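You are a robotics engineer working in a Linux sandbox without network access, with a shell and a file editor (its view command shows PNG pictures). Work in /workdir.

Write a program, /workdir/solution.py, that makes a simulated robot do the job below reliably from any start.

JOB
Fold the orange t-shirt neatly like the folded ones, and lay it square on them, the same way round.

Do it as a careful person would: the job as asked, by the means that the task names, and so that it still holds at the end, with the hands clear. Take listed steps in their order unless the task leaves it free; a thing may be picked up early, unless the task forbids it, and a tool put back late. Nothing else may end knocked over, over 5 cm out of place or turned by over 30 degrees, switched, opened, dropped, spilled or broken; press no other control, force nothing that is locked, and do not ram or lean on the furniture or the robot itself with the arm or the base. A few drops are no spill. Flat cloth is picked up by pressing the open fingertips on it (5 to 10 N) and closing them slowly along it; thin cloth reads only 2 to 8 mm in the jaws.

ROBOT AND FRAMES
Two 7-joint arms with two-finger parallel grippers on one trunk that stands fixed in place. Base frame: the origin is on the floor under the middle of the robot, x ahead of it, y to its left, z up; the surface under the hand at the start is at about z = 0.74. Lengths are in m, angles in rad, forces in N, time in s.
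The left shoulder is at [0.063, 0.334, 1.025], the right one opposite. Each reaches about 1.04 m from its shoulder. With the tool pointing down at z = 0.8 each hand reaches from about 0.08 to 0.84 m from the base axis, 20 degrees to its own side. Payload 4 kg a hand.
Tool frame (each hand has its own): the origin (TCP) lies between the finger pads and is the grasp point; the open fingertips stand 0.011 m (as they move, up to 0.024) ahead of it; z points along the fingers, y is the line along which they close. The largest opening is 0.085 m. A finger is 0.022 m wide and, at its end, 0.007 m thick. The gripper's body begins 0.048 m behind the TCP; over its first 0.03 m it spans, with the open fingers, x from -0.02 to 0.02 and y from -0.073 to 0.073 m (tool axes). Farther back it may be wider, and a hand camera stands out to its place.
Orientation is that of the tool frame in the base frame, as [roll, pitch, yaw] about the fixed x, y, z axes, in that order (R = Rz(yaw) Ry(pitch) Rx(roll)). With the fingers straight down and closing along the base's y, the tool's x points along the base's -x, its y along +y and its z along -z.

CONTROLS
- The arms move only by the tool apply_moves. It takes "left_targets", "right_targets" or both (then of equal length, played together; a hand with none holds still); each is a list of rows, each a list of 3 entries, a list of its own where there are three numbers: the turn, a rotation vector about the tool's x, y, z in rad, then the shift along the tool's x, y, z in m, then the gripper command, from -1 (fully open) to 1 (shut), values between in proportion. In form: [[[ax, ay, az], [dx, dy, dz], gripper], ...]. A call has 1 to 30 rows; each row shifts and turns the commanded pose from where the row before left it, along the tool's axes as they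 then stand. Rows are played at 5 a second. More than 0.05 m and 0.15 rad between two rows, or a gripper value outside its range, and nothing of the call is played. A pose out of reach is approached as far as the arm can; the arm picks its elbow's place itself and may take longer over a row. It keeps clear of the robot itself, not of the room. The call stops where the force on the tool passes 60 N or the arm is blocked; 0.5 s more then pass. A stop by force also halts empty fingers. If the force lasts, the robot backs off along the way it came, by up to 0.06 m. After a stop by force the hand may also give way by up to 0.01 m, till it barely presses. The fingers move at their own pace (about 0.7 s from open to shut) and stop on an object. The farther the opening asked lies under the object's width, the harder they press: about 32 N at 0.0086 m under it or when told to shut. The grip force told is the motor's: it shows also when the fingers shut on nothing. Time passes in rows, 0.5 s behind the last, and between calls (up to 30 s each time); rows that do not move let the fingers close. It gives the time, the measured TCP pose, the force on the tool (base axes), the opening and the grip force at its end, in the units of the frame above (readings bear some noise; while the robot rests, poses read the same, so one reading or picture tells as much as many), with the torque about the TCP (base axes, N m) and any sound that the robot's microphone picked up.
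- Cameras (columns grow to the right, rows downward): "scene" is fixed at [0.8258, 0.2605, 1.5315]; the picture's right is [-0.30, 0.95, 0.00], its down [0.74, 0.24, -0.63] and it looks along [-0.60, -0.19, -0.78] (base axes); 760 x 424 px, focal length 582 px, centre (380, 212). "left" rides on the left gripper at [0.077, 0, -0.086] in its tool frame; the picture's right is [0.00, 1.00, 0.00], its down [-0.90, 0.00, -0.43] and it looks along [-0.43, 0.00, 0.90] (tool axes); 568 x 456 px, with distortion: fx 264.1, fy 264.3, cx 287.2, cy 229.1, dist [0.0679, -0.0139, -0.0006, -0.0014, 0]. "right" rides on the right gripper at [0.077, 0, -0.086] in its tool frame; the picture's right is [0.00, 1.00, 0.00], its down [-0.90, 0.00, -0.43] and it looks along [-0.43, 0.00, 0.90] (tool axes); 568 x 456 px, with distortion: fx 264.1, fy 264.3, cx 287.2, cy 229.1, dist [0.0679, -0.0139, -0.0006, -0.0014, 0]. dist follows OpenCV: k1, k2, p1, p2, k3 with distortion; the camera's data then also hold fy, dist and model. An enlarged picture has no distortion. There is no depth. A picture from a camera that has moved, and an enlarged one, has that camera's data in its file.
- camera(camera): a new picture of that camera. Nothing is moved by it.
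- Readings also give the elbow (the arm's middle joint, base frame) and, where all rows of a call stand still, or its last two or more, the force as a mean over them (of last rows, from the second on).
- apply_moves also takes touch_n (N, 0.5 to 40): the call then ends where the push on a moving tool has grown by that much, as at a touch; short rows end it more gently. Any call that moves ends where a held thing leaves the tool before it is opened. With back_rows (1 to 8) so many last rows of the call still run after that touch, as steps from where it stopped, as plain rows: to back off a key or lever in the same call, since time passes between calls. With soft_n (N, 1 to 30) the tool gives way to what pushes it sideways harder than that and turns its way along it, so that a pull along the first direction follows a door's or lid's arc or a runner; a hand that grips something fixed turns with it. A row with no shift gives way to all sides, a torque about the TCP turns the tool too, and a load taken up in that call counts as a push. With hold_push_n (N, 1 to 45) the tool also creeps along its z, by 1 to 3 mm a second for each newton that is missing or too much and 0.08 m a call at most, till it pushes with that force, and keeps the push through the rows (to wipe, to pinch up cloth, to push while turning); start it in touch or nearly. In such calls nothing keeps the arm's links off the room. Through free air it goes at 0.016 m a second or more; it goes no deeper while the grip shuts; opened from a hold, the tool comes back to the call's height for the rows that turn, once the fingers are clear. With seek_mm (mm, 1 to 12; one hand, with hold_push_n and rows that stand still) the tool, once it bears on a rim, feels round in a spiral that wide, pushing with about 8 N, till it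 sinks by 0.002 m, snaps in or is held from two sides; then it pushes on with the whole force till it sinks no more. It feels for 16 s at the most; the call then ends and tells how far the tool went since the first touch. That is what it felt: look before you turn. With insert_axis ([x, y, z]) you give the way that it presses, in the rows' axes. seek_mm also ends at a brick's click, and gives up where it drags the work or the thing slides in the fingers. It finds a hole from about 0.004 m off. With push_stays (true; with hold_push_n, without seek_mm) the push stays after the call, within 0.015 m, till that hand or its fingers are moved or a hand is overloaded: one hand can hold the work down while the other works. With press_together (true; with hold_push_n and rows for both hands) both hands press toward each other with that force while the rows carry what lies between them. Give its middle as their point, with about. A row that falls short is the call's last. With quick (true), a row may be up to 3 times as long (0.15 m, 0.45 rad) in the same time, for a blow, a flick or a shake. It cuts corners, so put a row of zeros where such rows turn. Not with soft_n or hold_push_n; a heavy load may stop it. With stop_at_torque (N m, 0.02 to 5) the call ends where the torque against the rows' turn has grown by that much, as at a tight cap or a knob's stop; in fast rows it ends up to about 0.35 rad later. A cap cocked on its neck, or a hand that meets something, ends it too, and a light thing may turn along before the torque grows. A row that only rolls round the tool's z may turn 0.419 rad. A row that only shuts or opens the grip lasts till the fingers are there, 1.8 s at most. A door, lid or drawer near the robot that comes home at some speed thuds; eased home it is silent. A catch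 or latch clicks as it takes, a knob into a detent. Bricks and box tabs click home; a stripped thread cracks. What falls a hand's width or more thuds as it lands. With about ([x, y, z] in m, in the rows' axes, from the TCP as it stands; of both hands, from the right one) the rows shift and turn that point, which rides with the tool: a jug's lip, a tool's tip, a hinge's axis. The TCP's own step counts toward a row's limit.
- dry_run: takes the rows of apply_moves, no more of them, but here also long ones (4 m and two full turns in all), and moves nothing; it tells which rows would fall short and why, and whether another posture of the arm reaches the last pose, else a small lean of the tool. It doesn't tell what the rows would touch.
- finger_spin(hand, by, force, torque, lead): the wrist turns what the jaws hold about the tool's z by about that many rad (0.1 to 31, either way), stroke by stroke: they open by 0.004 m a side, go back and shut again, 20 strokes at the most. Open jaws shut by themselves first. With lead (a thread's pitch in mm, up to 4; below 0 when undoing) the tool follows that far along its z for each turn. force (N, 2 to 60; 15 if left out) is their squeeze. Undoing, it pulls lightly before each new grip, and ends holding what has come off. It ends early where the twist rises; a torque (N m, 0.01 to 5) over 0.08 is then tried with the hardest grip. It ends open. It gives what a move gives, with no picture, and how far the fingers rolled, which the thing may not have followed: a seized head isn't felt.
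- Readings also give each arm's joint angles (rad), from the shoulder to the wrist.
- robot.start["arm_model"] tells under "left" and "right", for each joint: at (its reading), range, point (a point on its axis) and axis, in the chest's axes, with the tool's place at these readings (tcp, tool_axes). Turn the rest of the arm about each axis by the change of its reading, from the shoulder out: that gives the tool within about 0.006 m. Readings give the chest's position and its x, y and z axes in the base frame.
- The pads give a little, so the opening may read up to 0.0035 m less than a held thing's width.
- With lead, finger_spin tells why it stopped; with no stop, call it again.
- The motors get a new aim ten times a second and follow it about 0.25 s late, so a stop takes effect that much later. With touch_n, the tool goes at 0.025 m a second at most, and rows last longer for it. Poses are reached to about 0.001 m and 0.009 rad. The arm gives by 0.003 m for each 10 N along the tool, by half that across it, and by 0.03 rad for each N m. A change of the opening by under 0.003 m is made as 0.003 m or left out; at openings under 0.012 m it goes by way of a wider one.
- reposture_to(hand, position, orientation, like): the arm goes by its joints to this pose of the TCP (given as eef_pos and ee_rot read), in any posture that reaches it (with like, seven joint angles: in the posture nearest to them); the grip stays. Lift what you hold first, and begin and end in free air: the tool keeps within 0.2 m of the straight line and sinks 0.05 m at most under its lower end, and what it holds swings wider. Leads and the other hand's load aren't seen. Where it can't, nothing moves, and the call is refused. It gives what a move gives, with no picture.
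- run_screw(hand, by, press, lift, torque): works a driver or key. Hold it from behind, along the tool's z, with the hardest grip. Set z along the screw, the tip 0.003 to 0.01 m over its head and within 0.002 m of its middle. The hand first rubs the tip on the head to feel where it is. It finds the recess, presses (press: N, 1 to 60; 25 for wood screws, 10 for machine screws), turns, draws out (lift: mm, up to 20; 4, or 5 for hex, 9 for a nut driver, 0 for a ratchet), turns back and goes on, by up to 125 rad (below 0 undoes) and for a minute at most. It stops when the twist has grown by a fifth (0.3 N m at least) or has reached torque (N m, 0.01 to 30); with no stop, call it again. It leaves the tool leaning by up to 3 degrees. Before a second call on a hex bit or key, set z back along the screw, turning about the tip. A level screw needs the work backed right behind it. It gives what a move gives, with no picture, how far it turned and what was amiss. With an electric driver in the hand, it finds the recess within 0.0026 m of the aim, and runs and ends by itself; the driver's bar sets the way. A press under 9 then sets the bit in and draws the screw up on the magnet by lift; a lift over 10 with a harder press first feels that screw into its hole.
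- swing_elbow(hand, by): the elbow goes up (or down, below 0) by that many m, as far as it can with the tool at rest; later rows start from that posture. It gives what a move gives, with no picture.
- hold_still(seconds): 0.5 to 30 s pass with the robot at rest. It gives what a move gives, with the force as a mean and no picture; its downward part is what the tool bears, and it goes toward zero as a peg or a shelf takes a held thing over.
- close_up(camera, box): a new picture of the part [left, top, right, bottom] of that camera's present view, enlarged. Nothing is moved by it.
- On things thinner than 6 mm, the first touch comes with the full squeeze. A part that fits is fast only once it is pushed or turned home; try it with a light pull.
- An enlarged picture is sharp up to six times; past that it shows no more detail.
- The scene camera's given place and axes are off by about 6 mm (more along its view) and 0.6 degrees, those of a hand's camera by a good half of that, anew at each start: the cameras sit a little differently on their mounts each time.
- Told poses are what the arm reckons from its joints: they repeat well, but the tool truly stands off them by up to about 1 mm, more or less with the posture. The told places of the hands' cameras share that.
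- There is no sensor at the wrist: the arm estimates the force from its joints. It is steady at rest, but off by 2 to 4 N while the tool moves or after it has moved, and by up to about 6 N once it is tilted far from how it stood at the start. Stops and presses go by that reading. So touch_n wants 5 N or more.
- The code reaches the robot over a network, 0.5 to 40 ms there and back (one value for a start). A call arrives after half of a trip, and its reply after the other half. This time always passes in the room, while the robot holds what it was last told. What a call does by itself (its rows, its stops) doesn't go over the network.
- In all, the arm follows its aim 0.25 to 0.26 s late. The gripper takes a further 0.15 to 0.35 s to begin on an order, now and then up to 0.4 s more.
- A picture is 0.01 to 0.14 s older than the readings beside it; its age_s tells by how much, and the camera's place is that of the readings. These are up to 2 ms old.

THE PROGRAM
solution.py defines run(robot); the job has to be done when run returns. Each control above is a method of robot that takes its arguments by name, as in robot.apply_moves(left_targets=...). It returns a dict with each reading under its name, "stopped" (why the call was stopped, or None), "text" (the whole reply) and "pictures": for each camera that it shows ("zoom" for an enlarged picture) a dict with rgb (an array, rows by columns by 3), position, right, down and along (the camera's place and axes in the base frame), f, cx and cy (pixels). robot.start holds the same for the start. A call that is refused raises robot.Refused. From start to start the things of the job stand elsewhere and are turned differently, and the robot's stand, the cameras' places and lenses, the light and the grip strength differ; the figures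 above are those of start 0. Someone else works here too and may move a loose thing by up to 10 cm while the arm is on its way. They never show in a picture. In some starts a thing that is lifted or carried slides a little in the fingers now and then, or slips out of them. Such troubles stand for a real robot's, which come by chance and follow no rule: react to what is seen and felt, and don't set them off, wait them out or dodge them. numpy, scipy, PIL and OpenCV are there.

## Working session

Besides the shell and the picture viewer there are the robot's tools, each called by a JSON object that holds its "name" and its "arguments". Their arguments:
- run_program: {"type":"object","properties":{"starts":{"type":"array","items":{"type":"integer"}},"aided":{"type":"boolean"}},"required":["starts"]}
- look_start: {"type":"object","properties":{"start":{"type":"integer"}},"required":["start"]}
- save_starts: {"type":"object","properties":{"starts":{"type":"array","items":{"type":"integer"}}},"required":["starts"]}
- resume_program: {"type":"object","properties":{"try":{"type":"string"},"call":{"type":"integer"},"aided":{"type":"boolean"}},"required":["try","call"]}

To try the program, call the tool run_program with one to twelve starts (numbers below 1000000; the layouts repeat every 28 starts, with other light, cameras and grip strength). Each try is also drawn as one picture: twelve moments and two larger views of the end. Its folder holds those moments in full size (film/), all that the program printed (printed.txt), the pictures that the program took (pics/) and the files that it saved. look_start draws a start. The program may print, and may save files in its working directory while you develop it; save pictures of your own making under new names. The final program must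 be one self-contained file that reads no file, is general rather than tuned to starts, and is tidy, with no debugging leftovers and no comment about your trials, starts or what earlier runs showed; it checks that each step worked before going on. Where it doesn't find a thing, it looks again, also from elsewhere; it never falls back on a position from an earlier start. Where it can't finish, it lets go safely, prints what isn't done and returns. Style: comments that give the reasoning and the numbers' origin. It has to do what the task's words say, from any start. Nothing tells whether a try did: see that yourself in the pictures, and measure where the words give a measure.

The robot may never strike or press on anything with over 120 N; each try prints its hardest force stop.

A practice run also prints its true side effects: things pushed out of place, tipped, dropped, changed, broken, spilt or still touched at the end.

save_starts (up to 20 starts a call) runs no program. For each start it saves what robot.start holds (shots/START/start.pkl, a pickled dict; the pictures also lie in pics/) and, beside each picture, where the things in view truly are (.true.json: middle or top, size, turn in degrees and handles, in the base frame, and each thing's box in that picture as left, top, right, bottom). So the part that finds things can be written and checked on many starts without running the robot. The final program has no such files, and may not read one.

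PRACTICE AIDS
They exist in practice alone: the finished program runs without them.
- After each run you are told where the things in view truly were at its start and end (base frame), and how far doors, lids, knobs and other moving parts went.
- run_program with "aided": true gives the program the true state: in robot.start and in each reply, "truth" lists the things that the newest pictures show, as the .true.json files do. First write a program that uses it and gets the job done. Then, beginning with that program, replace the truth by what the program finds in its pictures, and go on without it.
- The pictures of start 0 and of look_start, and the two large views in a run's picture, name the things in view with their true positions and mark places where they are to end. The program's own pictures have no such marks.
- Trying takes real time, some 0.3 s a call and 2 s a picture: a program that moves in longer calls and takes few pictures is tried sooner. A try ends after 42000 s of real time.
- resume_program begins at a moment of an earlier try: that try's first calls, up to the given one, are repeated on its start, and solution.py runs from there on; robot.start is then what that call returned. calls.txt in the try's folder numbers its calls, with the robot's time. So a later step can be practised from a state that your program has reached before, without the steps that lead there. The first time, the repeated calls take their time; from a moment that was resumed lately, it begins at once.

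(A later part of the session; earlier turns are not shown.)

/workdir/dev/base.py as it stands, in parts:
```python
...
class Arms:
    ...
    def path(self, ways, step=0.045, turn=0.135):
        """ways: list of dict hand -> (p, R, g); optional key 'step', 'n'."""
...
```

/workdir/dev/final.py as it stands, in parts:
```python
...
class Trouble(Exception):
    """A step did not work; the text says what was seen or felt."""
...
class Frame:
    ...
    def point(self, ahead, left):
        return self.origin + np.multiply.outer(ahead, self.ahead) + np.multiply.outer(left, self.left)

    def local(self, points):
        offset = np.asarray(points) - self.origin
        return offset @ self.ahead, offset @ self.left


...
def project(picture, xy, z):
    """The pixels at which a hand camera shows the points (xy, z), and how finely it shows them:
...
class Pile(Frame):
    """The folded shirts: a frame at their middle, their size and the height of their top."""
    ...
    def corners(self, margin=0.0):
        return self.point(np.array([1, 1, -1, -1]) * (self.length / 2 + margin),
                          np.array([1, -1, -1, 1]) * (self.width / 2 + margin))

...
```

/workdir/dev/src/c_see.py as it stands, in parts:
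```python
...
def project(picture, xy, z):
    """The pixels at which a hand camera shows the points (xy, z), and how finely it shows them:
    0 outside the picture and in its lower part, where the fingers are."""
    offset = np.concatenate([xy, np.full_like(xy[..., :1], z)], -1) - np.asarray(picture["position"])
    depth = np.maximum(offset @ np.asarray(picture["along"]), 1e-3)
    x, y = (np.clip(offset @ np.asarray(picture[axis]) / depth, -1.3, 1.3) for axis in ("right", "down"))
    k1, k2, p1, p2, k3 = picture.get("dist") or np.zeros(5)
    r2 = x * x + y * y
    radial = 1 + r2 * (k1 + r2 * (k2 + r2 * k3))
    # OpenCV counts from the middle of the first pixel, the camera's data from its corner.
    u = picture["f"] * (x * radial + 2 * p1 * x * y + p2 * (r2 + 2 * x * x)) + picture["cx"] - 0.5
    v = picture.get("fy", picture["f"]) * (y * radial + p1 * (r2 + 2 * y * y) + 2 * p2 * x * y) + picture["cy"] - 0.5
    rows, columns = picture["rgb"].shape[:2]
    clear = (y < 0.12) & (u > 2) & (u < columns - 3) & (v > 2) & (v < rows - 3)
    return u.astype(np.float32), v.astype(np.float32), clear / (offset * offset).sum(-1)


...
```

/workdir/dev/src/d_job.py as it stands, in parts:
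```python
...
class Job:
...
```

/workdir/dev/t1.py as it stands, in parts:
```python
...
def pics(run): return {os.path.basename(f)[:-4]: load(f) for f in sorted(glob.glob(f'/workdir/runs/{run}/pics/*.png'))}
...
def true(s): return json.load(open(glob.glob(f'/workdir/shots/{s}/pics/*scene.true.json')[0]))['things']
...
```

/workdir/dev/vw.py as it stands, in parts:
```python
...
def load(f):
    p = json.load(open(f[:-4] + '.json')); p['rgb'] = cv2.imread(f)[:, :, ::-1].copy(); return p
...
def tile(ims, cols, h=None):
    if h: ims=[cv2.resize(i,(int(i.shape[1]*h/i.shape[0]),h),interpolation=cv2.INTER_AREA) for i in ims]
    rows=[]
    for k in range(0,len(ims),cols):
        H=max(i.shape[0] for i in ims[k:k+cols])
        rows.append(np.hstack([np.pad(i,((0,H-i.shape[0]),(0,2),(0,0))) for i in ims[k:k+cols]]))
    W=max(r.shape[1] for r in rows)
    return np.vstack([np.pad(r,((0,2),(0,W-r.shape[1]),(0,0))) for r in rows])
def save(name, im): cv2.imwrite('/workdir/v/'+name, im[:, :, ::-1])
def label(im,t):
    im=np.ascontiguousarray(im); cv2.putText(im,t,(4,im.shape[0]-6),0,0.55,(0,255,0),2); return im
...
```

```bash
cd /workdir/dev; cat build.sh hooks.py devrun.py mock2.py t1.py
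```

```text
#!/bin/bash
cd /workdir; cat dev/src/[a-z]_*.py > dev/final.py; cat dev/final.py dev/hooks.py ${1:-dev/devrun.py} > solution.py


# ================= development hooks =================
import time as _time, pickle as _pickle
_T0 = _time.time()
def LOG(*a):
    with open('log.txt', 'a') as f: print(*a, file=f)
class Logged:
    def __init__(self, robot):
        self._r = robot; self.start = robot.start; self.Refused = robot.Refused; self.n = 0; self.lastT = None
    def __getattr__(self, name):
        fn = getattr(self._r, name)
        def call(**kw):
            self.n += 1
            try: r = fn(**kw)
            except self.Refused as e:
                LOG('REFUSED', name, str(e)[:200]); raise
            if name in ('camera', 'close_up'): LOG(f'#{self.n} {name} {kw["camera"]}'); return r
            extra = [l[:200] for l in r["text"].split("\n") if not l.startswith(("time:", "left_", "right_", "chest")) and "joints allow" not in l]
            n = len(kw.get('left_targets') or kw.get('right_targets') or [])
            LOG(f"#{self.n} [{_time.time()-_T0:5.0f}s] t={r['time']} {name[:5]}{n}", *[f"{h[0]} {np.round(r[h+'_eef_pos'],3).tolist()} w={r[h+'_gripper_width']} Fz={r[h+'_ft_force'][2]}" for h in HANDS], extra or '')
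            LOG('       J', *[np.round(r[h+'_joint angles'],2).tolist() for h in HANDS])
            for t in r.get('truth', []) or []:
                if isinstance(t, dict) and t['name'] == 'orange t-shirt':
                    s = str({k: v for k, v in t.items() if k not in ('name', 'box')})
                    if s != self.lastT: LOG('       T', s)
                    self.lastT = s
            return r
        return call
IDS = {0: [0.8258, 0.2605, 1.5315], 1: [0.6479, 0.6174, 1.2846], 2: [0.9334, -0.0858, 1.3889], 3: [0.8486, -0.0703, 1.4157], 4: [0.8846, 0.1993, 1.3932], 5: [0.8543, 0.3874, 1.3026], 6: [0.9449, -0.1682, 1.3278], 7: [0.9678, -0.1361, 1.3455], 8: [0.8452, 0.3076, 1.4359], 9: [0.1201, -0.3737, 1.4048], 10: [0.7722, -0.2762, 1.435], 11: [0.6558, -0.3373, 1.3404], 12: [0.8667, -0.2659, 1.3509], 13: [0.7577, 0.3821, 1.4451], 14: [0.8978, -0.1532, 1.3711], 15: [0.8518, 0.0021, 1.5064], 16: [0.7939, 0.2441, 1.4439], 17: [0.8714, 0.2983, 1.3339], 18: [0.7764, -0.2526, 1.5277], 19: [0.1356, 0.799, 1.4776], 20: [0.0984, 0.2656, 1.5024], 21: [0.846, 0.1335, 1.3803], 22: [0.8311, 0.3033, 1.3656], 23: [0.8742, 0.1007, 1.3895], 24: [0.7723, 0.1186, 1.5125], 25: [0.9667, -0.1523, 1.3084], 26: [0.8919, 0.1399, 1.4427], 27: [0.9261, 0.2455, 1.4113]}
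def variant(robot):
    p = np.array(robot.start['pictures']['scene']['position'])
    return min(IDS, key=lambda k: np.linalg.norm(p - IDS[k]))
def _wrap(name):
    fn = getattr(Job, name)
    def w(self, *a, **k):
        LOG('>>', name); r = fn(self, *a, **k)
        if name == 'look_at_pile': LOG('   pile', r, np.round(self.pile.origin, 3), round(self.pile.heading, 1), np.round([self.pile.length, self.pile.width, self.pile.top], 3), 'table', self.near, self.far)
        if name == 'lies_as_seen': LOG('   seen', r)
        if name == 'take': LOG('   grasps', {h: (np.round(g.xy, 3).tolist(), round(g.yaw), round(float(np.degrees(np.arccos(-g.turn[2, 2])))), round(g.excess, 3)) for h, g in self.grasps.items()})
        if name == 'carry' and SCENE: self.arms.robot.camera(camera='scene')
        return r
    setattr(Job, name, w)
SCENE = True
for _n in ('look_at_pile', 'lies_as_seen', 'take', 'spread', 'lay_flat', 'tuck', 'fold_onto_pile', 'look', 'carry'): _wrap(_n)
_run = run
def run(robot):
    r = Logged(robot)
    try: _run(r)
    except Trouble as e: print('TROUBLE', e); LOG('TROUBLE', e)
"""Kinematics and drawn pictures: catches exceptions, unreachable rows and arms too near each other."""
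import sys, os, pickle, json, glob, importlib.util, time
sys.path.insert(0, '/workdir/dev')
import numpy as np, cv2
from scipy.spatial.transform import Rotation as Rot
from base import Kin, HANDS, LAY
from mock import Mock
HALF = [(0, .0685), (-.025, .10), (-.034, .143), (-.075, .235), (-.2, .29), (-.28, .27), (-.28, .237), (-.687, .22)]
def shirt(lo=-1, hi=1):
    p = [(-.02, 0), (-.015, .04)] + HALF
    p = np.array(p + [(a, -b) for a, b in p[::-1]]); p[:, 1] = p[:, 1].clip(lo, hi); return p
def place(p, o, a):
    c, s = np.cos(np.radians(a)), np.sin(np.radians(a)); return np.asarray(p) @ np.array([[c, s], [-s, c]]) + o
class M(Mock):
    def __init__(self, s):
        super().__init__(s); L = LAY[int(s) % 28]; self.k = 0; self.held = False; self.gap = (9,)
        self.xe = min((0.22, 0.27, 0.32, 0.37), key=lambda x: abs(L['c'][0] - 0.255 - x)); self.xe = min(self.xe, L['c'][0] - 0.24)
        q = shirt(-.138, .138); q[:, 0] = q[:, 0].clip(-.356, 1) + .178; self.pile = place(q, L['p'], L['yaw'] + 90)
        self.cloth = place([(.17, .07), (.15, 0), (.17, -.07), (.14, -.19), (.07, -.2), (.06, -.11), (-.23, -.04), (-.15, .1), (-.07, .1), (-.07, .18), (.12, .15)], L['c'], 0)
        rng = np.random.default_rng(0); self.tex = cv2.GaussianBlur(rng.normal(1, .5, (700, 1000)).astype(np.float32), (0, 0), 2)
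    def apply_moves(self, left_targets=None, right_targets=None, **kw):
        n = len(left_targets or right_targets)
        for i in range(n):
            if i == 0: P = {h: self.K[h].fk(self.q[h])[:2] for h in HANDS}; worst = {}
            for h, rows in zip(HANDS, (left_targets, right_targets)):
                if not rows: continue
                a, d, g = rows[i]; p, R = P[h]
                assert np.linalg.norm(d) <= (0.15 if kw.get('quick') else 0.05) and np.linalg.norm(a) <= 0.15 and -1 <= g <= 1 and n <= 30
                P[h] = p + R @ d, R @ Rot.from_rotvec(a).as_matrix()
                self.q[h], e = self.K[h].ik(*P[h], self.q[h], margin=0.0, iters=25)
                if e > max(0.003, worst.get(h, (0,))[0]): worst[h] = (round(e, 3), i, np.round(P[h][0], 3), np.round(self.q[h], 2))
                self.w[h] = max(0.003, (1 - g) / 2 * 0.085)
            pts = []
            for h in HANDS:
                p, R, _, pt = self.K[h].fk(self.q[h]); c = np.array([pt[1], pt[3], pt[5], p - 0.15 * R[:, 2]]); pts.append(np.linspace(c[:-1], c[1:], 10).reshape(-1, 3))
            self.gap = min(self.gap, (round(np.linalg.norm(pts[0][:, None] - pts[1], axis=2).min(), 3), self.n + 1))
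            shut = self.w['left'] < 0.004
            if self.held and not shut: self.release(P)
            self.held = shut
        for h in worst: print('  SHORT call', self.n + 1, 'phase', self.k, h, *worst[h])
        self.t += 0.2 * n + 0.5
        return self.reply()
    def release(self, P):
        self.k += 1; l, r = (P[h][0] + 0.02 * P[h][1][:, 2] for h in HANDS); m = (l + r)[:2] / 2
        if self.k == 1: self.cloth = place([(0, .225), (0, -.225), (.5, -.28), (.5, .28)], (self.xe + .1, m[1]), 2)
        if self.k == 2: self.o = m + (0.667, 0); self.cloth = place(shirt(), self.o, 0)
        if self.k == 3: self.lo = m[1] - self.o[1] - .006; self.cloth = place(shirt(self.lo), self.o, 0)
        if self.k == 4: self.cloth = place(shirt(self.lo, m[1] - self.o[1] + .006), self.o, 0)
        if self.k == 5: self.cloth = self.pile
        print('   release', self.k, np.round(l, 3), np.round(r, 3), 't', round(self.t)) if os.environ.get('V') else 0
    def camera(self, camera):
        r = self.reply(); base = self.start['pictures'][camera]
        if camera == 'scene': r['pictures'] = {camera: base}; return r
        p, R = self.K[camera].fk(self.q[camera])[:2]
        pic = dict(f=264.0, cx=284.0, cy=228.0, position=p + R @ [.077, 0, -.086], right=R[:, 1], down=R @ [-.9026, 0, -.4305], along=R @ [-.4305, 0, .9026])
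        u, v = np.meshgrid(np.arange(568) + .5, np.arange(456) + .5)
        ray = ((u - 284) / 264)[..., None] * pic['right'] + ((v - 228) / 264)[..., None] * pic['down'] + pic['along']
        def look(z, img):
            h = pic['position'] + ray * ((z - pic['position'][2]) / np.minimum(ray[..., 2:], -1e-3))
            return cv2.remap(img, ((h[..., 1] + 1) / .002).astype(np.float32), (h[..., 0] / .002).astype(np.float32), cv2.INTER_LINEAR)
        def poly(q): m = np.zeros((700, 1000), np.float32); cv2.fillPoly(m, [np.round(np.c_[(q[:, 1] + 1), q[:, 0]] / .002).astype(np.int32)], 1); return m
        tab = poly(np.array([(self.xe, -1), (self.xe + .815, -1), (self.xe + .815, 1), (self.xe, 1)]))
        im = 60 + look(.74, tab)[..., None] * np.array([105, 90, 70.]); o = np.array([220, 115, 55.])
        a = look(.742, poly(self.cloth) * tab)[..., None]; im = im * (1 - a) + a * o
        a = look(.772, poly(self.pile))[..., None]; im = im * (1 - a) + a * o * look(.772, self.tex)[..., None]
        pic['rgb'] = im.clip(0, 255).astype(np.uint8); r['pictures'] = {camera: pic}; return r
if __name__ == '__main__':
    os.makedirs('/tmp/mock', exist_ok=True); os.chdir('/tmp/mock')
    spec = importlib.util.spec_from_file_location('sol', '/workdir/solution.py'); m = importlib.util.module_from_spec(spec); spec.loader.exec_module(m)
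    for s in sys.argv[1:]:
        open('log.txt', 'w'); r = M(s); t = time.time(); m.run(r); print('start', s, 'time', round(r.t), 'calls', r.n, 'releases', r.k, 'gap', r.gap, 'cpu', round(time.time() - t))
import sys; sys.path.insert(0,'/workdir/dev')
import vw, glob, json, os
from vw import load, tile, label, save
src=''.join(open('/workdir/dev/src/'+f).read() for f in sorted(os.listdir('/workdir/dev/src')) if f.endswith('.py'))
exec(src)
def pics(run): return {os.path.basename(f)[:-4]: load(f) for f in sorted(glob.glob(f'/workdir/runs/{run}/pics/*.png'))}
def colour(ps, z=CLOTH):
    fin=np.zeros(GRID.shape[:2]); im=np.zeros((*fin.shape,3),np.uint8)
    for p in ps:
        u,v,f=project(p,GRID,z); m=f>fin; im[m]=cv2.remap(p['rgb'],u,v,cv2.INTER_LINEAR)[m]; fin[m]=f[m]
    return im
def outline(im,m,c=(0,255,0)):
    im[m&~ndimage.binary_erosion(m)]=c; return im
def dot(im,p,c=(0,0,255),r=3):
    q=np.round((np.asarray(p)-GRID[0,0])/CELL).astype(int); cv2.circle(im,(int(q[1]),int(q[0])),r,c,-1)
def line(im,a,b,c=(0,255,255)):
    q=np.round((np.array([a,b])-GRID[0,0])/CELL).astype(int); cv2.line(im,(int(q[0,1]),int(q[0,0])),(int(q[1,1]),int(q[1,0])),c,1)
def crop(im,x0,x1,y0,y1):
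    i=lambda v,k:max(0,int(round((v-GRID[0,0,k])/CELL)))
    return np.ascontiguousarray(im[i(x0,0):i(x0,0)+int((x1-x0)/CELL),i(y0,1):i(y0,1)+int((y1-y0)/CELL)][::-1,::-1])
def true(s): return json.load(open(glob.glob(f'/workdir/shots/{s}/pics/*scene.true.json')[0]))['things']
SS=[8,10,11,12,13,14,15,17,19,20,21,26]
```

```bash
cd /workdir/dev; python - <<'E'
import re
p='src/c_see.py'; s=open(p).read()
s=s.replace('picture.get("dist") or np.zeros(5)','picture.get("dist", np.zeros(5))')
open(p,'w').write(s)
p='mock2.py'; s=open(p).read()
s=s.replace("pic = dict(f=264.0,","pic = dict(dist=np.zeros(5), f=264.0,")
open(p,'w').write(s)
E
cp devrun.py smoke.py; cat >> smoke.py <<'E'
def _stop(self, opening): raise Trouble('smoke stop')
Job.pinch = _stop
E
./build.sh dev/smoke.py; python mock2.py 0 2>&1 | tail -3; python - <<'E'
import pickle
s=pickle.load(open('/workdir/shots/0/start.pkl','rb'))
for k,v in s['pictures'].items(): print(k,{a:(type(b).__name__) for a,b in v.items()})
E
```

```text
TROUBLE smoke stop
start 0 time 37 calls 33 releases 0 gap (np.float64(0.356), 30) cpu 3
scene {'position': 'ndarray', 'right': 'ndarray', 'down': 'ndarray', 'along': 'ndarray', 'f': 'float', 'cx': 'float', 'cy': 'float', 'age_s': 'float', 'rgb': 'ndarray'}
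right {'position': 'ndarray', 'right': 'ndarray', 'down': 'ndarray', 'along': 'ndarray', 'f': 'float', 'cx': 'float', 'cy': 'float', 'fy': 'float', 'dist': 'ndarray', 'model': 'str', 'age_s': 'float', 'rgb': 'ndarray'}
left {'position': 'ndarray', 'right': 'ndarray', 'down': 'ndarray', 'along': 'ndarray', 'f': 'float', 'cx': 'float', 'cy': 'float', 'fy': 'float', 'dist': 'ndarray', 'model': 'str', 'age_s': 'float', 'rgb': 'ndarray'}
```

{"name": "run_program", "arguments": {"starts": [0], "aided": true}}

```text
start 0: the program ran to its end; ended at 54 s after 33 calls; force stops 0; side effects: none; picture: runs/018_start0/film.png
truly, at the start (base frame, m): orange t-shirt middle [0.511, 0.134, 0.764], its own corners (two of the hem, then the upper outer ends) [[0.356, 0.224, 0.742], [0.297, 0.131, 0.755], [0.569, -0.054, 0.741], [0.439, 0.22, 0.775]], the middle of its top edge [0.665, 0.137, 0.742], 27% lying open; folded orange t-shirt middle [0.544, -0.301, 0.769], turned -88.0 degrees; folded orange t-shirt middle [0.55, -0.307, 0.749], turned -91.0 degrees
truly, at the end (base frame, m): orange t-shirt middle [0.511, 0.134, 0.764], its own corners (two of the hem, then the upper outer ends) [[0.356, 0.224, 0.742], [0.297, 0.131, 0.755], [0.569, -0.054, 0.741], [0.439, 0.22, 0.775]], the middle of its top edge [0.665, 0.137, 0.742], 27% lying open; folded orange t-shirt middle [0.544, -0.301, 0.769], turned -88.0 degrees; folded orange t-shirt middle [0.55, -0.307, 0.749], turned -91.0 degrees
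TROUBLE smoke stop
```

```bash
cd /workdir/dev; ./build.sh; cat /workdir/runs/018_start0/log.txt | grep -v '^       J' | cut -c1-220 | tail -40
```

```text
#2 [   24s] t=8.6 apply1 l [0.48, 0.398, 1.026] w=0.0852 Fz=1.2 r [0.517, -0.33, 1.204] w=0.0852 Fz=0.4 
#3 [   43s] t=16.5 repos0 l [0.558, 0.3, 1.203] w=0.0852 Fz=0.2 r [0.517, -0.33, 1.204] w=0.0852 Fz=0.5 
#4 [   45s] t=17.2 apply1 l [0.557, 0.3, 1.203] w=0.0852 Fz=0.5 r [0.517, -0.33, 1.204] w=0.0852 Fz=0.4 
#5 camera left
#6 [   51s] t=19.0 apply5 l [0.336, 0.3, 1.202] w=0.0852 Fz=-0.3 r [0.518, -0.33, 1.203] w=0.0852 Fz=-0.4 
#7 camera left
#8 [   60s] t=22.1 apply9 l [0.718, 0.309, 1.169] w=0.0852 Fz=-1.1 r [0.518, -0.33, 1.204] w=0.0852 Fz=-0.3 
#9 camera left
#10 [   64s] t=23.1 apply2 l [0.718, 0.309, 1.169] w=0.0852 Fz=-0.2 r [0.558, -0.25, 1.203] w=0.0852 Fz=0.8 
#11 camera right
#12 [   71s] t=25.4 apply5 l [0.718, 0.309, 1.169] w=0.0852 Fz=-0.4 r [0.338, -0.249, 1.203] w=0.0852 Fz=0.4 
#13 camera right
#14 [   78s] t=27.8 apply9 l [0.718, 0.309, 1.169] w=0.0852 Fz=-1.5 r [0.72, -0.276, 1.168] w=0.0852 Fz=-0.3 
#15 camera right
>> look_at_pile
#16 [   87s] t=30.6 apply5 l [0.515, 0.329, 1.204] w=0.0852 Fz=-1.3 r [0.72, -0.275, 1.169] w=0.0852 Fz=-0.1 
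#17 [   92s] t=32.4 apply6 l [0.516, 0.329, 1.204] w=0.0852 Fz=-0.7 r [0.473, -0.227, 1.204] w=0.0852 Fz=0.2 
#18 camera right
#19 [   98s] t=34.5 apply4 l [0.516, 0.33, 1.204] w=0.0852 Fz=-1.2 r [0.473, -0.385, 1.204] w=0.0852 Fz=-0.8 
#20 camera right
   pile True [ 0.533 -0.307] 2.3 [0.354 0.276 0.768] table 0.2160000000000001 1.034000000000001
>> look
#21 [  106s] t=37.0 apply2 l [0.516, 0.33, 1.204] w=0.0852 Fz=-0.1 r [0.517, -0.331, 1.204] w=0.0852 Fz=0.1 
#22 [  109s] t=38.5 apply5 l [0.555, 0.134, 1.203] w=0.0852 Fz=0.7 r [0.517, -0.331, 1.204] w=0.0852 Fz=1.0 
#23 camera left
#24 [  116s] t=40.8 apply5 l [0.336, 0.135, 1.202] w=0.0852 Fz=-0.3 r [0.517, -0.331, 1.204] w=0.0852 Fz=0.3 
#25 camera left
#26 [  126s] t=44.0 apply9 l [0.718, 0.192, 1.17] w=0.0852 Fz=-1.9 r [0.517, -0.331, 1.204] w=0.0852 Fz=0.0 
#27 camera left
>> spread
>> take
#28 [  136s] t=48.0 apply12 l [0.458, 0.286, 0.964] w=0.04 Fz=0.6 r [0.517, -0.331, 1.204] w=0.0852 Fz=-0.2 
#29 [  140s] t=49.2 apply3 l [0.458, 0.286, 0.864] w=0.04 Fz=-0.5 r [0.517, -0.331, 1.204] w=0.0852 Fz=-0.1 
#30 [  146s] t=52.2 apply12 l [0.458, 0.286, 0.864] w=0.04 Fz=-1.2 r [0.601, -0.046, 0.965] w=0.0404 Fz=0.9 
#31 [  151s] t=54.1 apply3 l [0.458, 0.285, 0.864] w=0.04 Fz=-1.4 r [0.602, -0.046, 0.866] w=0.0404 Fz=0.9 
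>> lies_as_seen
#32 camera left
#33 camera right
   seen True
TROUBLE smoke stop
```

{"name": "run_program", "arguments": {"starts": [0,3,8,11,12,13,14,15,17,19,21,26], "aided": true}}

```text
start 0: the program ran to its end; ended at 251 s after 126 calls; force stops 0; side effects: none; picture: runs/019_start0/film.png
truly, at the start (base frame, m): orange t-shirt middle [0.511, 0.134, 0.764], its own corners (two of the hem, then the upper outer ends) [[0.356, 0.224, 0.742], [0.297, 0.131, 0.755], [0.569, -0.054, 0.741], [0.439, 0.22, 0.775]], the middle of its top edge [0.665, 0.137, 0.742], 27% lying open; folded orange t-shirt middle [0.544, -0.301, 0.769], turned -88.0 degrees; folded orange t-shirt middle [0.55, -0.307, 0.749], turned -91.0 degrees
truly, at the end (base frame, m): orange t-shirt middle [0.538, -0.315, 0.8], its own corners (two of the hem, then the upper outer ends) [[0.676, -0.201, 0.784], [0.634, -0.379, 0.788], [0.62, -0.373, 0.799], [0.605, -0.298, 0.798]], the middle of its top edge [0.729, -0.299, 0.782], 28% lying open; folded orange t-shirt middle [0.544, -0.301, 0.769], turned -88.0 degrees

start 3: the program ran to its end; ended at 104 s after 54 calls; force stops 0; side effects: crew tee is still touched; picture: runs/019_start3/film.png
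truly, at the start (base frame, m): orange t-shirt middle [0.537, 0.101, 0.764], its own corners (two of the hem, then the upper outer ends) [[0.396, 0.212, 0.742], [0.325, 0.129, 0.755], [0.567, -0.093, 0.741], [0.478, 0.197, 0.775]], the middle of its top edge [0.69, 0.081, 0.742], 27% lying open; folded orange t-shirt middle [0.581, -0.318, 0.769], turned -87.0 degrees; folded orange t-shirt middle [0.586, -0.323, 0.749], turned -89.0 degrees
truly, at the end (base frame, m): orange t-shirt middle [0.665, 0.331, 1.026], its own corners (two of the hem, then the upper outer ends) [[0.607, 0.331, 1.405], [0.59, 0.26, 1.056], [0.731, 0.343, 0.741], [0.681, 0.426, 0.935]], the middle of its top edge [0.658, 0.443, 0.764], 9% lying open
TROUBLE stopped in row 13 (right hand): the held thing left the tool; the commanded pose is now the measured one

start 8: the program ran to its end; ended at 182 s after 97 calls; force stops 0; side effects: crew tee is still touched; picture: runs/019_start8/film.png
truly, at the start (base frame, m): orange t-shirt middle [0.559, 0.165, 0.764], its own corners (two of the hem, then the upper outer ends) [[0.399, 0.246, 0.742], [0.345, 0.15, 0.755], [0.627, -0.02, 0.741], [0.482, 0.247, 0.775]], the middle of its top edge [0.713, 0.175, 0.742], 27% lying open; folded orange t-shirt middle [0.524, -0.279, 0.769], turned -92.0 degrees; folded orange t-shirt middle [0.529, -0.29, 0.749], turned -95.0 degrees
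truly, at the end (base frame, m): orange t-shirt middle [0.639, 0.159, 0.767], its own corners (two of the hem, then the upper outer ends) [[0.283, 0.303, 0.8], [0.303, 0.111, 0.742], [0.832, 0.08, 0.741], [0.818, 0.311, 0.752]], the middle of its top edge [0.945, 0.126, 0.774], 51% lying open
TROUBLE the arms cannot follow the path

start 11: the program ran to its end; ended at 252 s after 127 calls; force stops 0; side effects: none; picture: runs/019_start11/film.png
truly, at the start (base frame, m): orange t-shirt middle [0.61, 0.335, 0.764], its own corners (two of the hem, then the upper outer ends) [[0.457, 0.43, 0.742], [0.395, 0.339, 0.755], [0.661, 0.145, 0.741], [0.54, 0.424, 0.775]], the middle of its top edge [0.764, 0.332, 0.742], 27% lying open; folded orange t-shirt middle [0.615, -0.103, 0.769], turned -99.0 degrees; folded orange t-shirt middle [0.618, -0.113, 0.749], turned -101.0 degrees
truly, at the end (base frame, m): orange t-shirt middle [0.616, -0.113, 0.797], its own corners (two of the hem, then the upper outer ends) [[0.739, -0.082, 0.794], [0.719, -0.182, 0.798], [0.707, -0.154, 0.796], [0.69, -0.11, 0.785]], the middle of its top edge [0.811, -0.143, 0.778], 30% lying open; folded orange t-shirt middle [0.615, -0.103, 0.769], turned -99.0 degrees

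start 12: the program ran to its end; ended at 178 s after 93 calls; force stops 0; side effects: none; picture: runs/019_start12/film.png
truly, at the start (base frame, m): orange t-shirt middle [0.484, 0.038, 0.764], its own corners (two of the hem, then the upper outer ends) [[0.342, 0.148, 0.742], [0.271, 0.064, 0.755], [0.516, -0.156, 0.741], [0.424, 0.133, 0.775]], the middle of its top edge [0.637, 0.02, 0.742], 27% lying open; folded orange t-shirt middle [0.505, -0.408, 0.769], turned -102.0 degrees; folded orange t-shirt middle [0.506, -0.414, 0.749], turned -105.0 degrees
truly, at the end (base frame, m): orange t-shirt middle [0.601, 0.109, 0.748], its own corners (two of the hem, then the upper outer ends) [[0.247, 0.253, 0.742], [0.248, 0.037, 0.742], [0.785, 0.01, 0.741], [0.721, 0.302, 0.741]], the middle of its top edge [0.909, 0.063, 0.742], 67% lying open
TROUBLE the arms cannot follow the path

start 13: the program ran to its end; ended at 256 s after 127 calls; force stops 0; side effects: none; picture: runs/019_start13/film.png
truly, at the start (base frame, m): orange t-shirt middle [0.569, 0.112, 0.764], its own corners (two of the hem, then the upper outer ends) [[0.416, 0.204, 0.742], [0.355, 0.113, 0.755], [0.624, -0.077, 0.741], [0.499, 0.199, 0.775]], the middle of its top edge [0.724, 0.111, 0.742], 27% lying open; folded orange t-shirt middle [0.618, -0.347, 0.769], turned -98.0 degrees; folded orange t-shirt middle [0.621, -0.358, 0.749], turned -101.0 degrees
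truly, at the end (base frame, m): orange t-shirt middle [0.628, -0.363, 0.8], its own corners (two of the hem, then the upper outer ends) [[0.721, -0.256, 0.782], [0.718, -0.478, 0.79], [0.712, -0.38, 0.8], [0.707, -0.329, 0.792]], the middle of its top edge [0.831, -0.378, 0.765], 28% lying open; folded orange t-shirt middle [0.618, -0.347, 0.769], turned -98.0 degrees

start 14: the program ran to its end; ended at 232 s after 125 calls; force stops 0; side effects: none; picture: runs/019_start14/film.png
truly, at the start (base frame, m): orange t-shirt middle [0.508, -0.006, 0.764], its own corners (two of the hem, then the upper outer ends) [[0.359, 0.094, 0.742], [0.294, 0.005, 0.755], [0.553, -0.197, 0.741], [0.441, 0.085, 0.775]], the middle of its top edge [0.662, -0.013, 0.742], 27% lying open; folded orange t-shirt middle [0.53, -0.454, 0.769], turned -69.0 degrees; folded orange t-shirt middle [0.534, -0.464, 0.749], turned -72.0 degrees
truly, at the end (base frame, m): orange t-shirt middle [0.532, -0.459, 0.798], its own corners (two of the hem, then the upper outer ends) [[0.599, -0.37, 0.784], [0.654, -0.456, 0.785], [0.657, -0.496, 0.793], [0.607, -0.386, 0.784]], the middle of its top edge [0.725, -0.406, 0.764], 29% lying open; folded orange t-shirt middle [0.53, -0.454, 0.769], turned -69.0 degrees

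start 15: the program ran to its end; ended at 266 s after 129 calls; force stops 0; side effects: none; picture: runs/019_start15/film.png
truly, at the start (base frame, m): orange t-shirt middle [0.57, 0.497, 0.764], its own corners (two of the hem, then the upper outer ends) [[0.425, 0.603, 0.742], [0.356, 0.517, 0.755], [0.607, 0.304, 0.741], [0.507, 0.591, 0.775]], the middle of its top edge [0.724, 0.483, 0.742], 27% lying open; folded orange t-shirt middle [0.604, 0.052, 0.769], turned -80.0 degrees; folded orange t-shirt middle [0.609, 0.053, 0.749], turned -83.0 degrees
truly, at the end (base frame, m): orange t-shirt middle [0.599, 0.023, 0.8], its own corners (two of the hem, then the upper outer ends) [[0.658, 0.084, 0.79], [0.676, -0.025, 0.799], [0.676, 0.004, 0.801], [0.66, 0.063, 0.802]], the middle of its top edge [0.791, 0.026, 0.79], 29% lying open

start 17: the program ran to its end; ended at 243 s after 125 calls; force stops 0; side effects: none; picture: runs/019_start17/film.png
truly, at the start (base frame, m): orange t-shirt middle [0.497, 0.082, 0.764], its own corners (two of the hem, then the upper outer ends) [[0.348, 0.182, 0.742], [0.283, 0.094, 0.755], [0.542, -0.109, 0.741], [0.431, 0.173, 0.775]], the middle of its top edge [0.651, 0.074, 0.742], 27% lying open; folded orange t-shirt middle [0.469, -0.346, 0.769], turned -80.0 degrees; folded orange t-shirt middle [0.474, -0.346, 0.749], turned -82.0 degrees
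truly, at the end (base frame, m): orange t-shirt middle [0.467, -0.351, 0.797], its own corners (two of the hem, then the upper outer ends) [[0.591, -0.249, 0.793], [0.558, -0.375, 0.787], [0.58, -0.405, 0.786], [0.533, -0.337, 0.79]], the middle of its top edge [0.659, -0.313, 0.776], 30% lying open; folded orange t-shirt middle [0.469, -0.346, 0.769], turned -80.0 degrees

start 19: the program ran to its end; ended at 262 s after 128 calls; force stops 0; side effects: none; picture: runs/019_start19/film.png
truly, at the start (base frame, m): orange t-shirt middle [0.466, 0.391, 0.764], its own corners (two of the hem, then the upper outer ends) [[0.308, 0.475, 0.742], [0.252, 0.38, 0.755], [0.531, 0.205, 0.741], [0.391, 0.474, 0.775]], the middle of its top edge [0.621, 0.399, 0.742], 27% lying open; folded orange t-shirt middle [0.524, -0.039, 0.769], turned -91.0 degrees; folded orange t-shirt middle [0.53, -0.049, 0.749], turned -94.0 degrees
truly, at the end (base frame, m): orange t-shirt middle [0.515, -0.046, 0.798], its own corners (two of the hem, then the upper outer ends) [[0.646, 0.026, 0.781], [0.609, -0.131, 0.785], [0.602, -0.085, 0.78], [0.574, -0.023, 0.788]], the middle of its top edge [0.705, -0.039, 0.781], 30% lying open; folded orange t-shirt middle [0.524, -0.039, 0.769], turned -91.0 degrees

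start 21: the program ran to its end; ended at 176 s after 93 calls; force stops 0; side effects: none; picture: runs/019_start21/film.png
truly, at the start (base frame, m): orange t-shirt middle [0.49, -0.027, 0.764], its own corners (two of the hem, then the upper outer ends) [[0.34, 0.071, 0.742], [0.276, -0.019, 0.755], [0.537, -0.218, 0.741], [0.422, 0.063, 0.775]], the middle of its top edge [0.644, -0.033, 0.742], 27% lying open; folded orange t-shirt middle [0.507, -0.449, 0.769], turned -103.0 degrees; folded orange t-shirt middle [0.509, -0.454, 0.749], turned -105.0 degrees
truly, at the end (base frame, m): orange t-shirt middle [0.588, 0.129, 0.748], its own corners (two of the hem, then the upper outer ends) [[0.237, 0.262, 0.742], [0.248, 0.05, 0.747], [0.754, 0.033, 0.741], [0.776, 0.375, 0.753]], the middle of its top edge [0.891, 0.092, 0.742], 66% lying open
TROUBLE the arms cannot follow the path

start 26: the program ran to its end; ended at 244 s after 126 calls; force stops 0; side effects: none; picture: runs/019_start26/film.png
truly, at the start (base frame, m): orange t-shirt middle [0.592, -0.063, 0.764], its own corners (two of the hem, then the upper outer ends) [[0.449, 0.046, 0.742], [0.379, -0.038, 0.755], [0.625, -0.256, 0.741], [0.531, 0.032, 0.775]], the middle of its top edge [0.745, -0.08, 0.742], 27% lying open; folded orange t-shirt middle [0.567, -0.469, 0.769], turned -91.0 degrees
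truly, at the end (base frame, m): orange t-shirt middle [0.565, -0.481, 0.801], its own corners (two of the hem, then the upper outer ends) [[0.675, -0.363, 0.784], [0.619, -0.583, 0.781], [0.642, -0.461, 0.784], [0.639, -0.424, 0.795]], the middle of its top edge [0.744, -0.501, 0.781], 27% lying open; folded orange t-shirt middle [0.567, -0.469, 0.769], turned -91.0 degrees
```

```bash
cd /workdir; ls runs/019_start0 runs/019_start0/pics runs/019_start0/film; cat dev/vw.py; cat dev/show.sh dev/lg.sh
```

```text
runs/019_start0:
calls.txt
film
film.png
log.txt
pics
printed.txt
solution.py

runs/019_start0/film:
00_0s.png
01_22s.png
02_41s.png
03_60s.png
04_77s.png
05_95s.png
06_112s.png
07_136s.png
08_157s.png
09_188s.png
10_223s.png
11_251s.png

runs/019_start0/pics:
000_left.json
000_left.png
000_right.json
000_right.png
000_scene.json
000_scene.png
007_left.json
007_left.png
009_left.json
009_left.png
012_left.json
012_left.png
014_right.json
014_right.png
016_right.json
016_right.png
019_right.json
019_right.png
023_right.json
023_right.png
025_right.json
025_right.png
029_left.json
029_left.png
031_left.json
031_left.png
033_left.json
033_left.png
040_left.json
040_left.png
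041_right.json
041_right.png
047_scene.json
047_scene.png
053_left.json
053_left.png
056_left.json
056_left.png
058_left.json
058_left.png
065_left.json
065_left.png
066_right.json
066_right.png
071_scene.json
071_scene.png
073_scene.json
073_scene.png
079_left.json
079_left.png
081_left.json
081_left.png
084_left.json
084_left.png
090_left.json
090_left.png
091_right.json
091_right.png
095_scene.json
095_scene.png
101_left.json
101_left.png
103_left.json
103_left.png
105_left.json
105_left.png
111_left.json
111_left.png
112_right.json
112_right.png
116_scene.json
116_scene.png
123_left.json
123_left.png
125_left.json
125_left.png
127_left.json
127_left.png
131_right.json
131_right.png
133_right.json
133_right.png
139_left.json
139_left.png
140_right.json
140_right.png
143_scene.json
143_scene.png
145_scene.json
145_scene.png
150_right.json
150_right.png
152_right.json
152_right.png
import sys, json, glob, os
sys.path.insert(0, '/workdir/dev')
from base import *
def load(f):
    p = json.load(open(f[:-4] + '.json')); p['rgb'] = cv2.imread(f)[:, :, ::-1].copy(); return p
def grid(im, box, res, step=0.1):
    im = im.copy()
    for x in np.arange(np.ceil(box[0]/step)*step, box[1], step):
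        r = int(round((x-box[0])/res)); ov=im.copy(); cv2.line(ov,(0,r),(im.shape[1],r),(0,255,255),1); im=cv2.addWeighted(ov,0.3,im,0.7,0); cv2.putText(im,f'{x:.2f}',(2,r-2),0,0.35,(0,255,255),1)
    for y in np.arange(np.ceil(box[2]/step)*step, box[3], step):
        c = int(round((y-box[2])/res)); ov=im.copy(); cv2.line(ov,(c,0),(c,im.shape[0]),(0,255,255),1); im=cv2.addWeighted(ov,0.3,im,0.7,0); cv2.putText(im,f'{y:.2f}',(c+2,10),0,0.35,(0,255,255),1)
    return im
def tile(ims, cols, h=None):
    if h: ims=[cv2.resize(i,(int(i.shape[1]*h/i.shape[0]),h),interpolation=cv2.INTER_AREA) for i in ims]
    rows=[]
    for k in range(0,len(ims),cols):
        H=max(i.shape[0] for i in ims[k:k+cols])
        rows.append(np.hstack([np.pad(i,((0,H-i.shape[0]),(0,2),(0,0))) for i in ims[k:k+cols]]))
    W=max(r.shape[1] for r in rows)
    return np.vstack([np.pad(r,((0,2),(0,W-r.shape[1]),(0,0))) for r in rows])
def save(name, im): cv2.imwrite('/workdir/v/'+name, im[:, :, ::-1])
def label(im,t):
    im=np.ascontiguousarray(im); cv2.putText(im,t,(4,im.shape[0]-6),0,0.55,(0,255,0),2); return im
if __name__ == '__main__':
    run = sorted(glob.glob('/workdir/runs/'+sys.argv[1]+'*'))[-1]
    fs = sorted(glob.glob(run+'/pics/*.png'))
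    first = int(sys.argv[2]) if len(sys.argv)>2 else 1
    fs = [f for f in fs if int(os.path.basename(f)[:3])>=first]
    cols = int(sys.argv[3]) if len(sys.argv)>3 else 3
    h = int(sys.argv[4]) if len(sys.argv)>4 else 330
    save('p.jpg', tile([label(load(f)['rgb'], os.path.basename(f)[:-4]) for f in fs], cols, h))
#!/bin/bash
# show.sh [x0 x1 y0 y1 z] : log and pictures of the newest run
cd /workdir; date; R=${RUN:-$(ls -t runs | head -1)}; echo $R; cat runs/$R/printed.txt
grep -E '^\[|  T' runs/$R/log.txt | sed -e 's/^\[[0-9:]* */[/' -e 's/stop= //' -e 's/ \[\]$//' -e "s/{'own_corners'://" | awk '/^\[/{print substr($0,1,200)} /  T/{if($0!=p){print $0}; p=$0}'
python3 - <<P
import sys; sys.path.insert(0,'/workdir/dev')
from vw import *
fs=sorted(glob.glob('/workdir/runs/$R/pics/*.png')); a=[float(x) for x in "${@:-0.25 0.85 -0.12 0.45 0.76}".split()]
box=tuple(a[:4]); res=(box[1]-box[0])/560
t=[label(grid(ortho(load(f),box,res=res,z=a[4]),box,res,0.05),os.path.basename(f)) for f in fs if '${CAM:-left}' in f and '000_' not in f]
s=[label(load(f)['rgb'],os.path.basename(f)) for f in fs if 'scene' in f and '000_' not in f]
ts=[tile(t,3)]+([tile(s,3,280)] if s else [])
W=max(x.shape[1] for x in ts)
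save('p.jpg',np.vstack([np.pad(x,((0,0),(0,W-x.shape[1]),(0,0))) for x in ts]))
P
#!/bin/bash
for d in $(ls -d /workdir/runs/$1_* | sort -t t -k3 -n); do echo "== $(basename $d) $(tr '\n' '|' < $d/printed.txt | cut -c1-200)"; grep -v '^   ' $d/log.txt | grep -v repost | sed -e 's/stop= //' -e 's/\[\]//' -e 's/^\[[0-9:]* */[/' | cut -c1-${2:-170}; done
```

View /workdir/runs/019_start0/film.png

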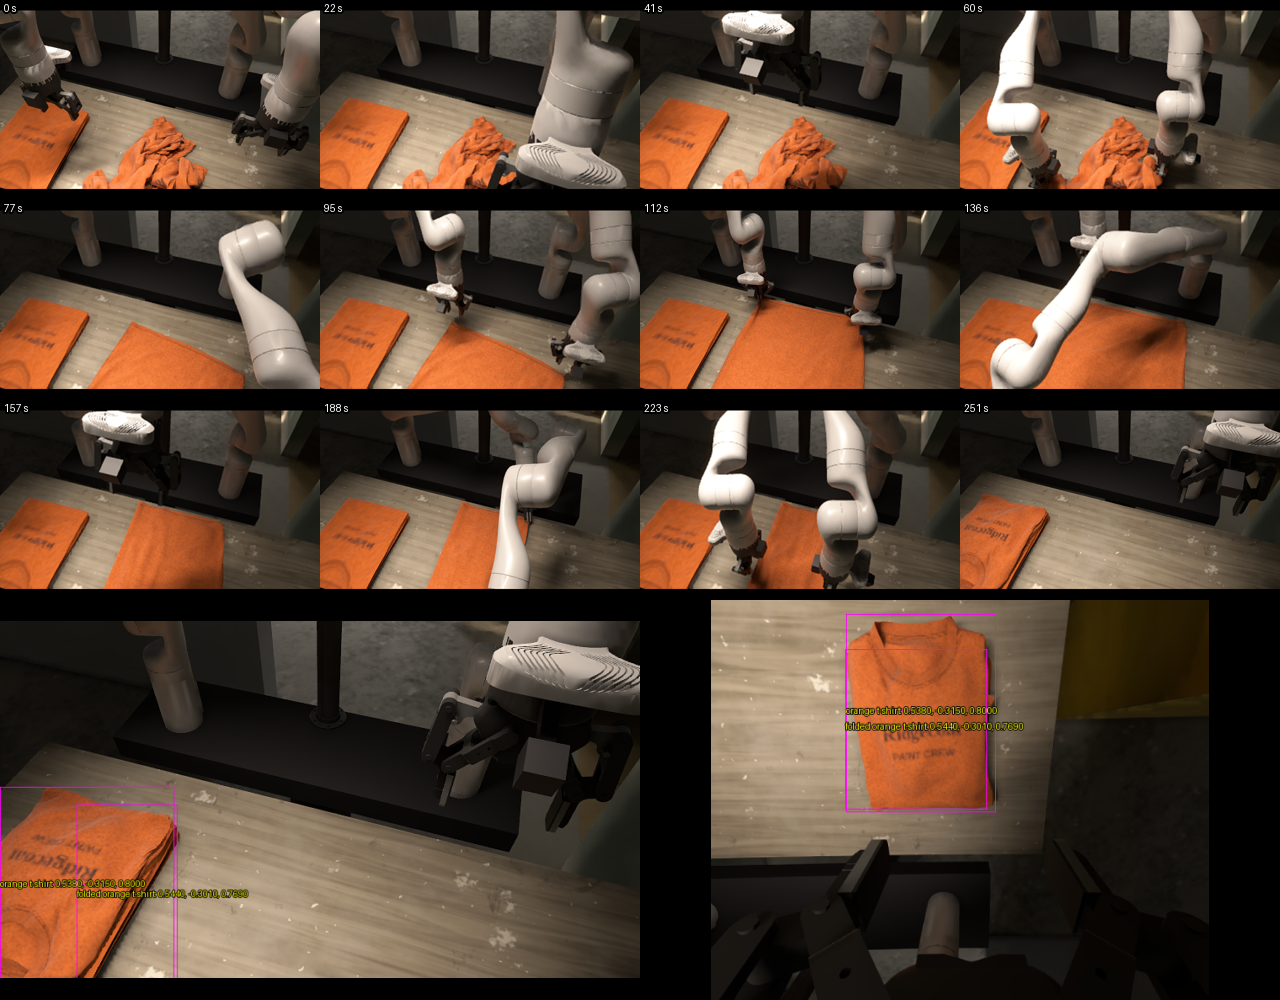

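```bash
cd /workdir; cat > dev/fin.py <<'E'
# fin.py RUN [starts]: the packet from above, with the true pile outline
import sys,re
exec(open('/workdir/dev/t1.py').read())
def truth_pile(s):
    for t in true(s%28):
        if t['name'].startswith('folded'): return t
def pile_from_log(d):
    ls=[l for l in open(d+'/log.txt') if l.startswith('   pile')]
    v=[float(x) for x in re.findall(r'-?\d+\.?\d*',ls[-1])]
    return Pile(v[:2],v[2],*v[3:6])
def fine(ps,fr,z,res=0.001,ha=0.25,hl=0.21):
    a,l=np.meshgrid(np.arange(ha,-ha,-res),np.arange(hl,-hl,-res),indexing='ij'); P=fr.point(a,l)
    fin=np.zeros(a.shape); im=np.zeros((*a.shape,3),np.uint8)
    for p in ps:
        u,v,f=project(p,P,z); m=f>fin; im[m]=cv2.remap(p['rgb'],u,v,cv2.INTER_CUBIC)[m]; fin[m]=f[m]
    def px(q):
        aa,ll=fr.local(q); return np.round(np.c_[(hl-ll)/res,(ha-aa)/res]).astype(np.int32)
    return im,px
if __name__=='__main__':
    out=[]
    ds=sorted(glob.glob(f'/workdir/runs/{sys.argv[1]}_start*'),key=lambda d:int(d.split('start')[1]))
    for d in ds:
        s=int(d.split('start')[1])
        if len(sys.argv)>2 and str(s) not in sys.argv[2:]: continue
        if 'TROUBLE' in open(d+'/printed.txt').read(): continue
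        ps=pics(os.path.basename(d)); r=[p for k,p in ps.items() if 'right' in k]
        pile=pile_from_log(d)
        im,px=fine(r[-2:],pile,0.79)
        im=np.clip(im*(200/np.percentile(im[...,0],80)),0,255).astype(np.uint8)
        cv2.polylines(im,[px(pile.corners())],True,(0,255,255),1)
        out.append(label(im,str(s)))
    save('p.jpg',tile(out,4))
E
python dev/fin.py 019; python - <<'E'
import json,glob
print(json.load(open(glob.glob('/workdir/shots/0/pics/*right.true.json')[0])))
E
```

```text
{'time_s': 0.0, 'things': [{'name': 'orange t-shirt', 'centre': [0.511, 0.134, 0.764], 'corners': [[0.683, 0.21, 0.743], [0.442, 0.31, 0.742], [0.287, 0.091, 0.746], [0.616, -0.07, 0.743]], 'top_z': 0.823, 'own_corners': [[0.356, 0.224, 0.742], [0.297, 0.131, 0.755], [0.569, -0.054, 0.741], [0.439, 0.22, 0.775]], 'lies_open': 0.27, 'neck': [0.665, 0.137, 0.742], 'box': [317, -8, 583, 275]}, {'name': 'folded orange t-shirt', 'centre': [0.544, -0.301, 0.769], 'size': [0.286, 0.372, 0.02], 'yaw': -88.0, 'tilt': 0, 'foot_top_z': [0.76, 0.779], 'box': [-12, -9, 259, 297]}, {'name': 'folded orange t-shirt', 'centre': [0.55, -0.307, 0.749], 'size': [0.286, 0.372, 0.02], 'yaw': -91.0, 'tilt': 0, 'foot_top_z': [0.736, 0.762], 'box': [-12, -9, 244, 118]}]}
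```

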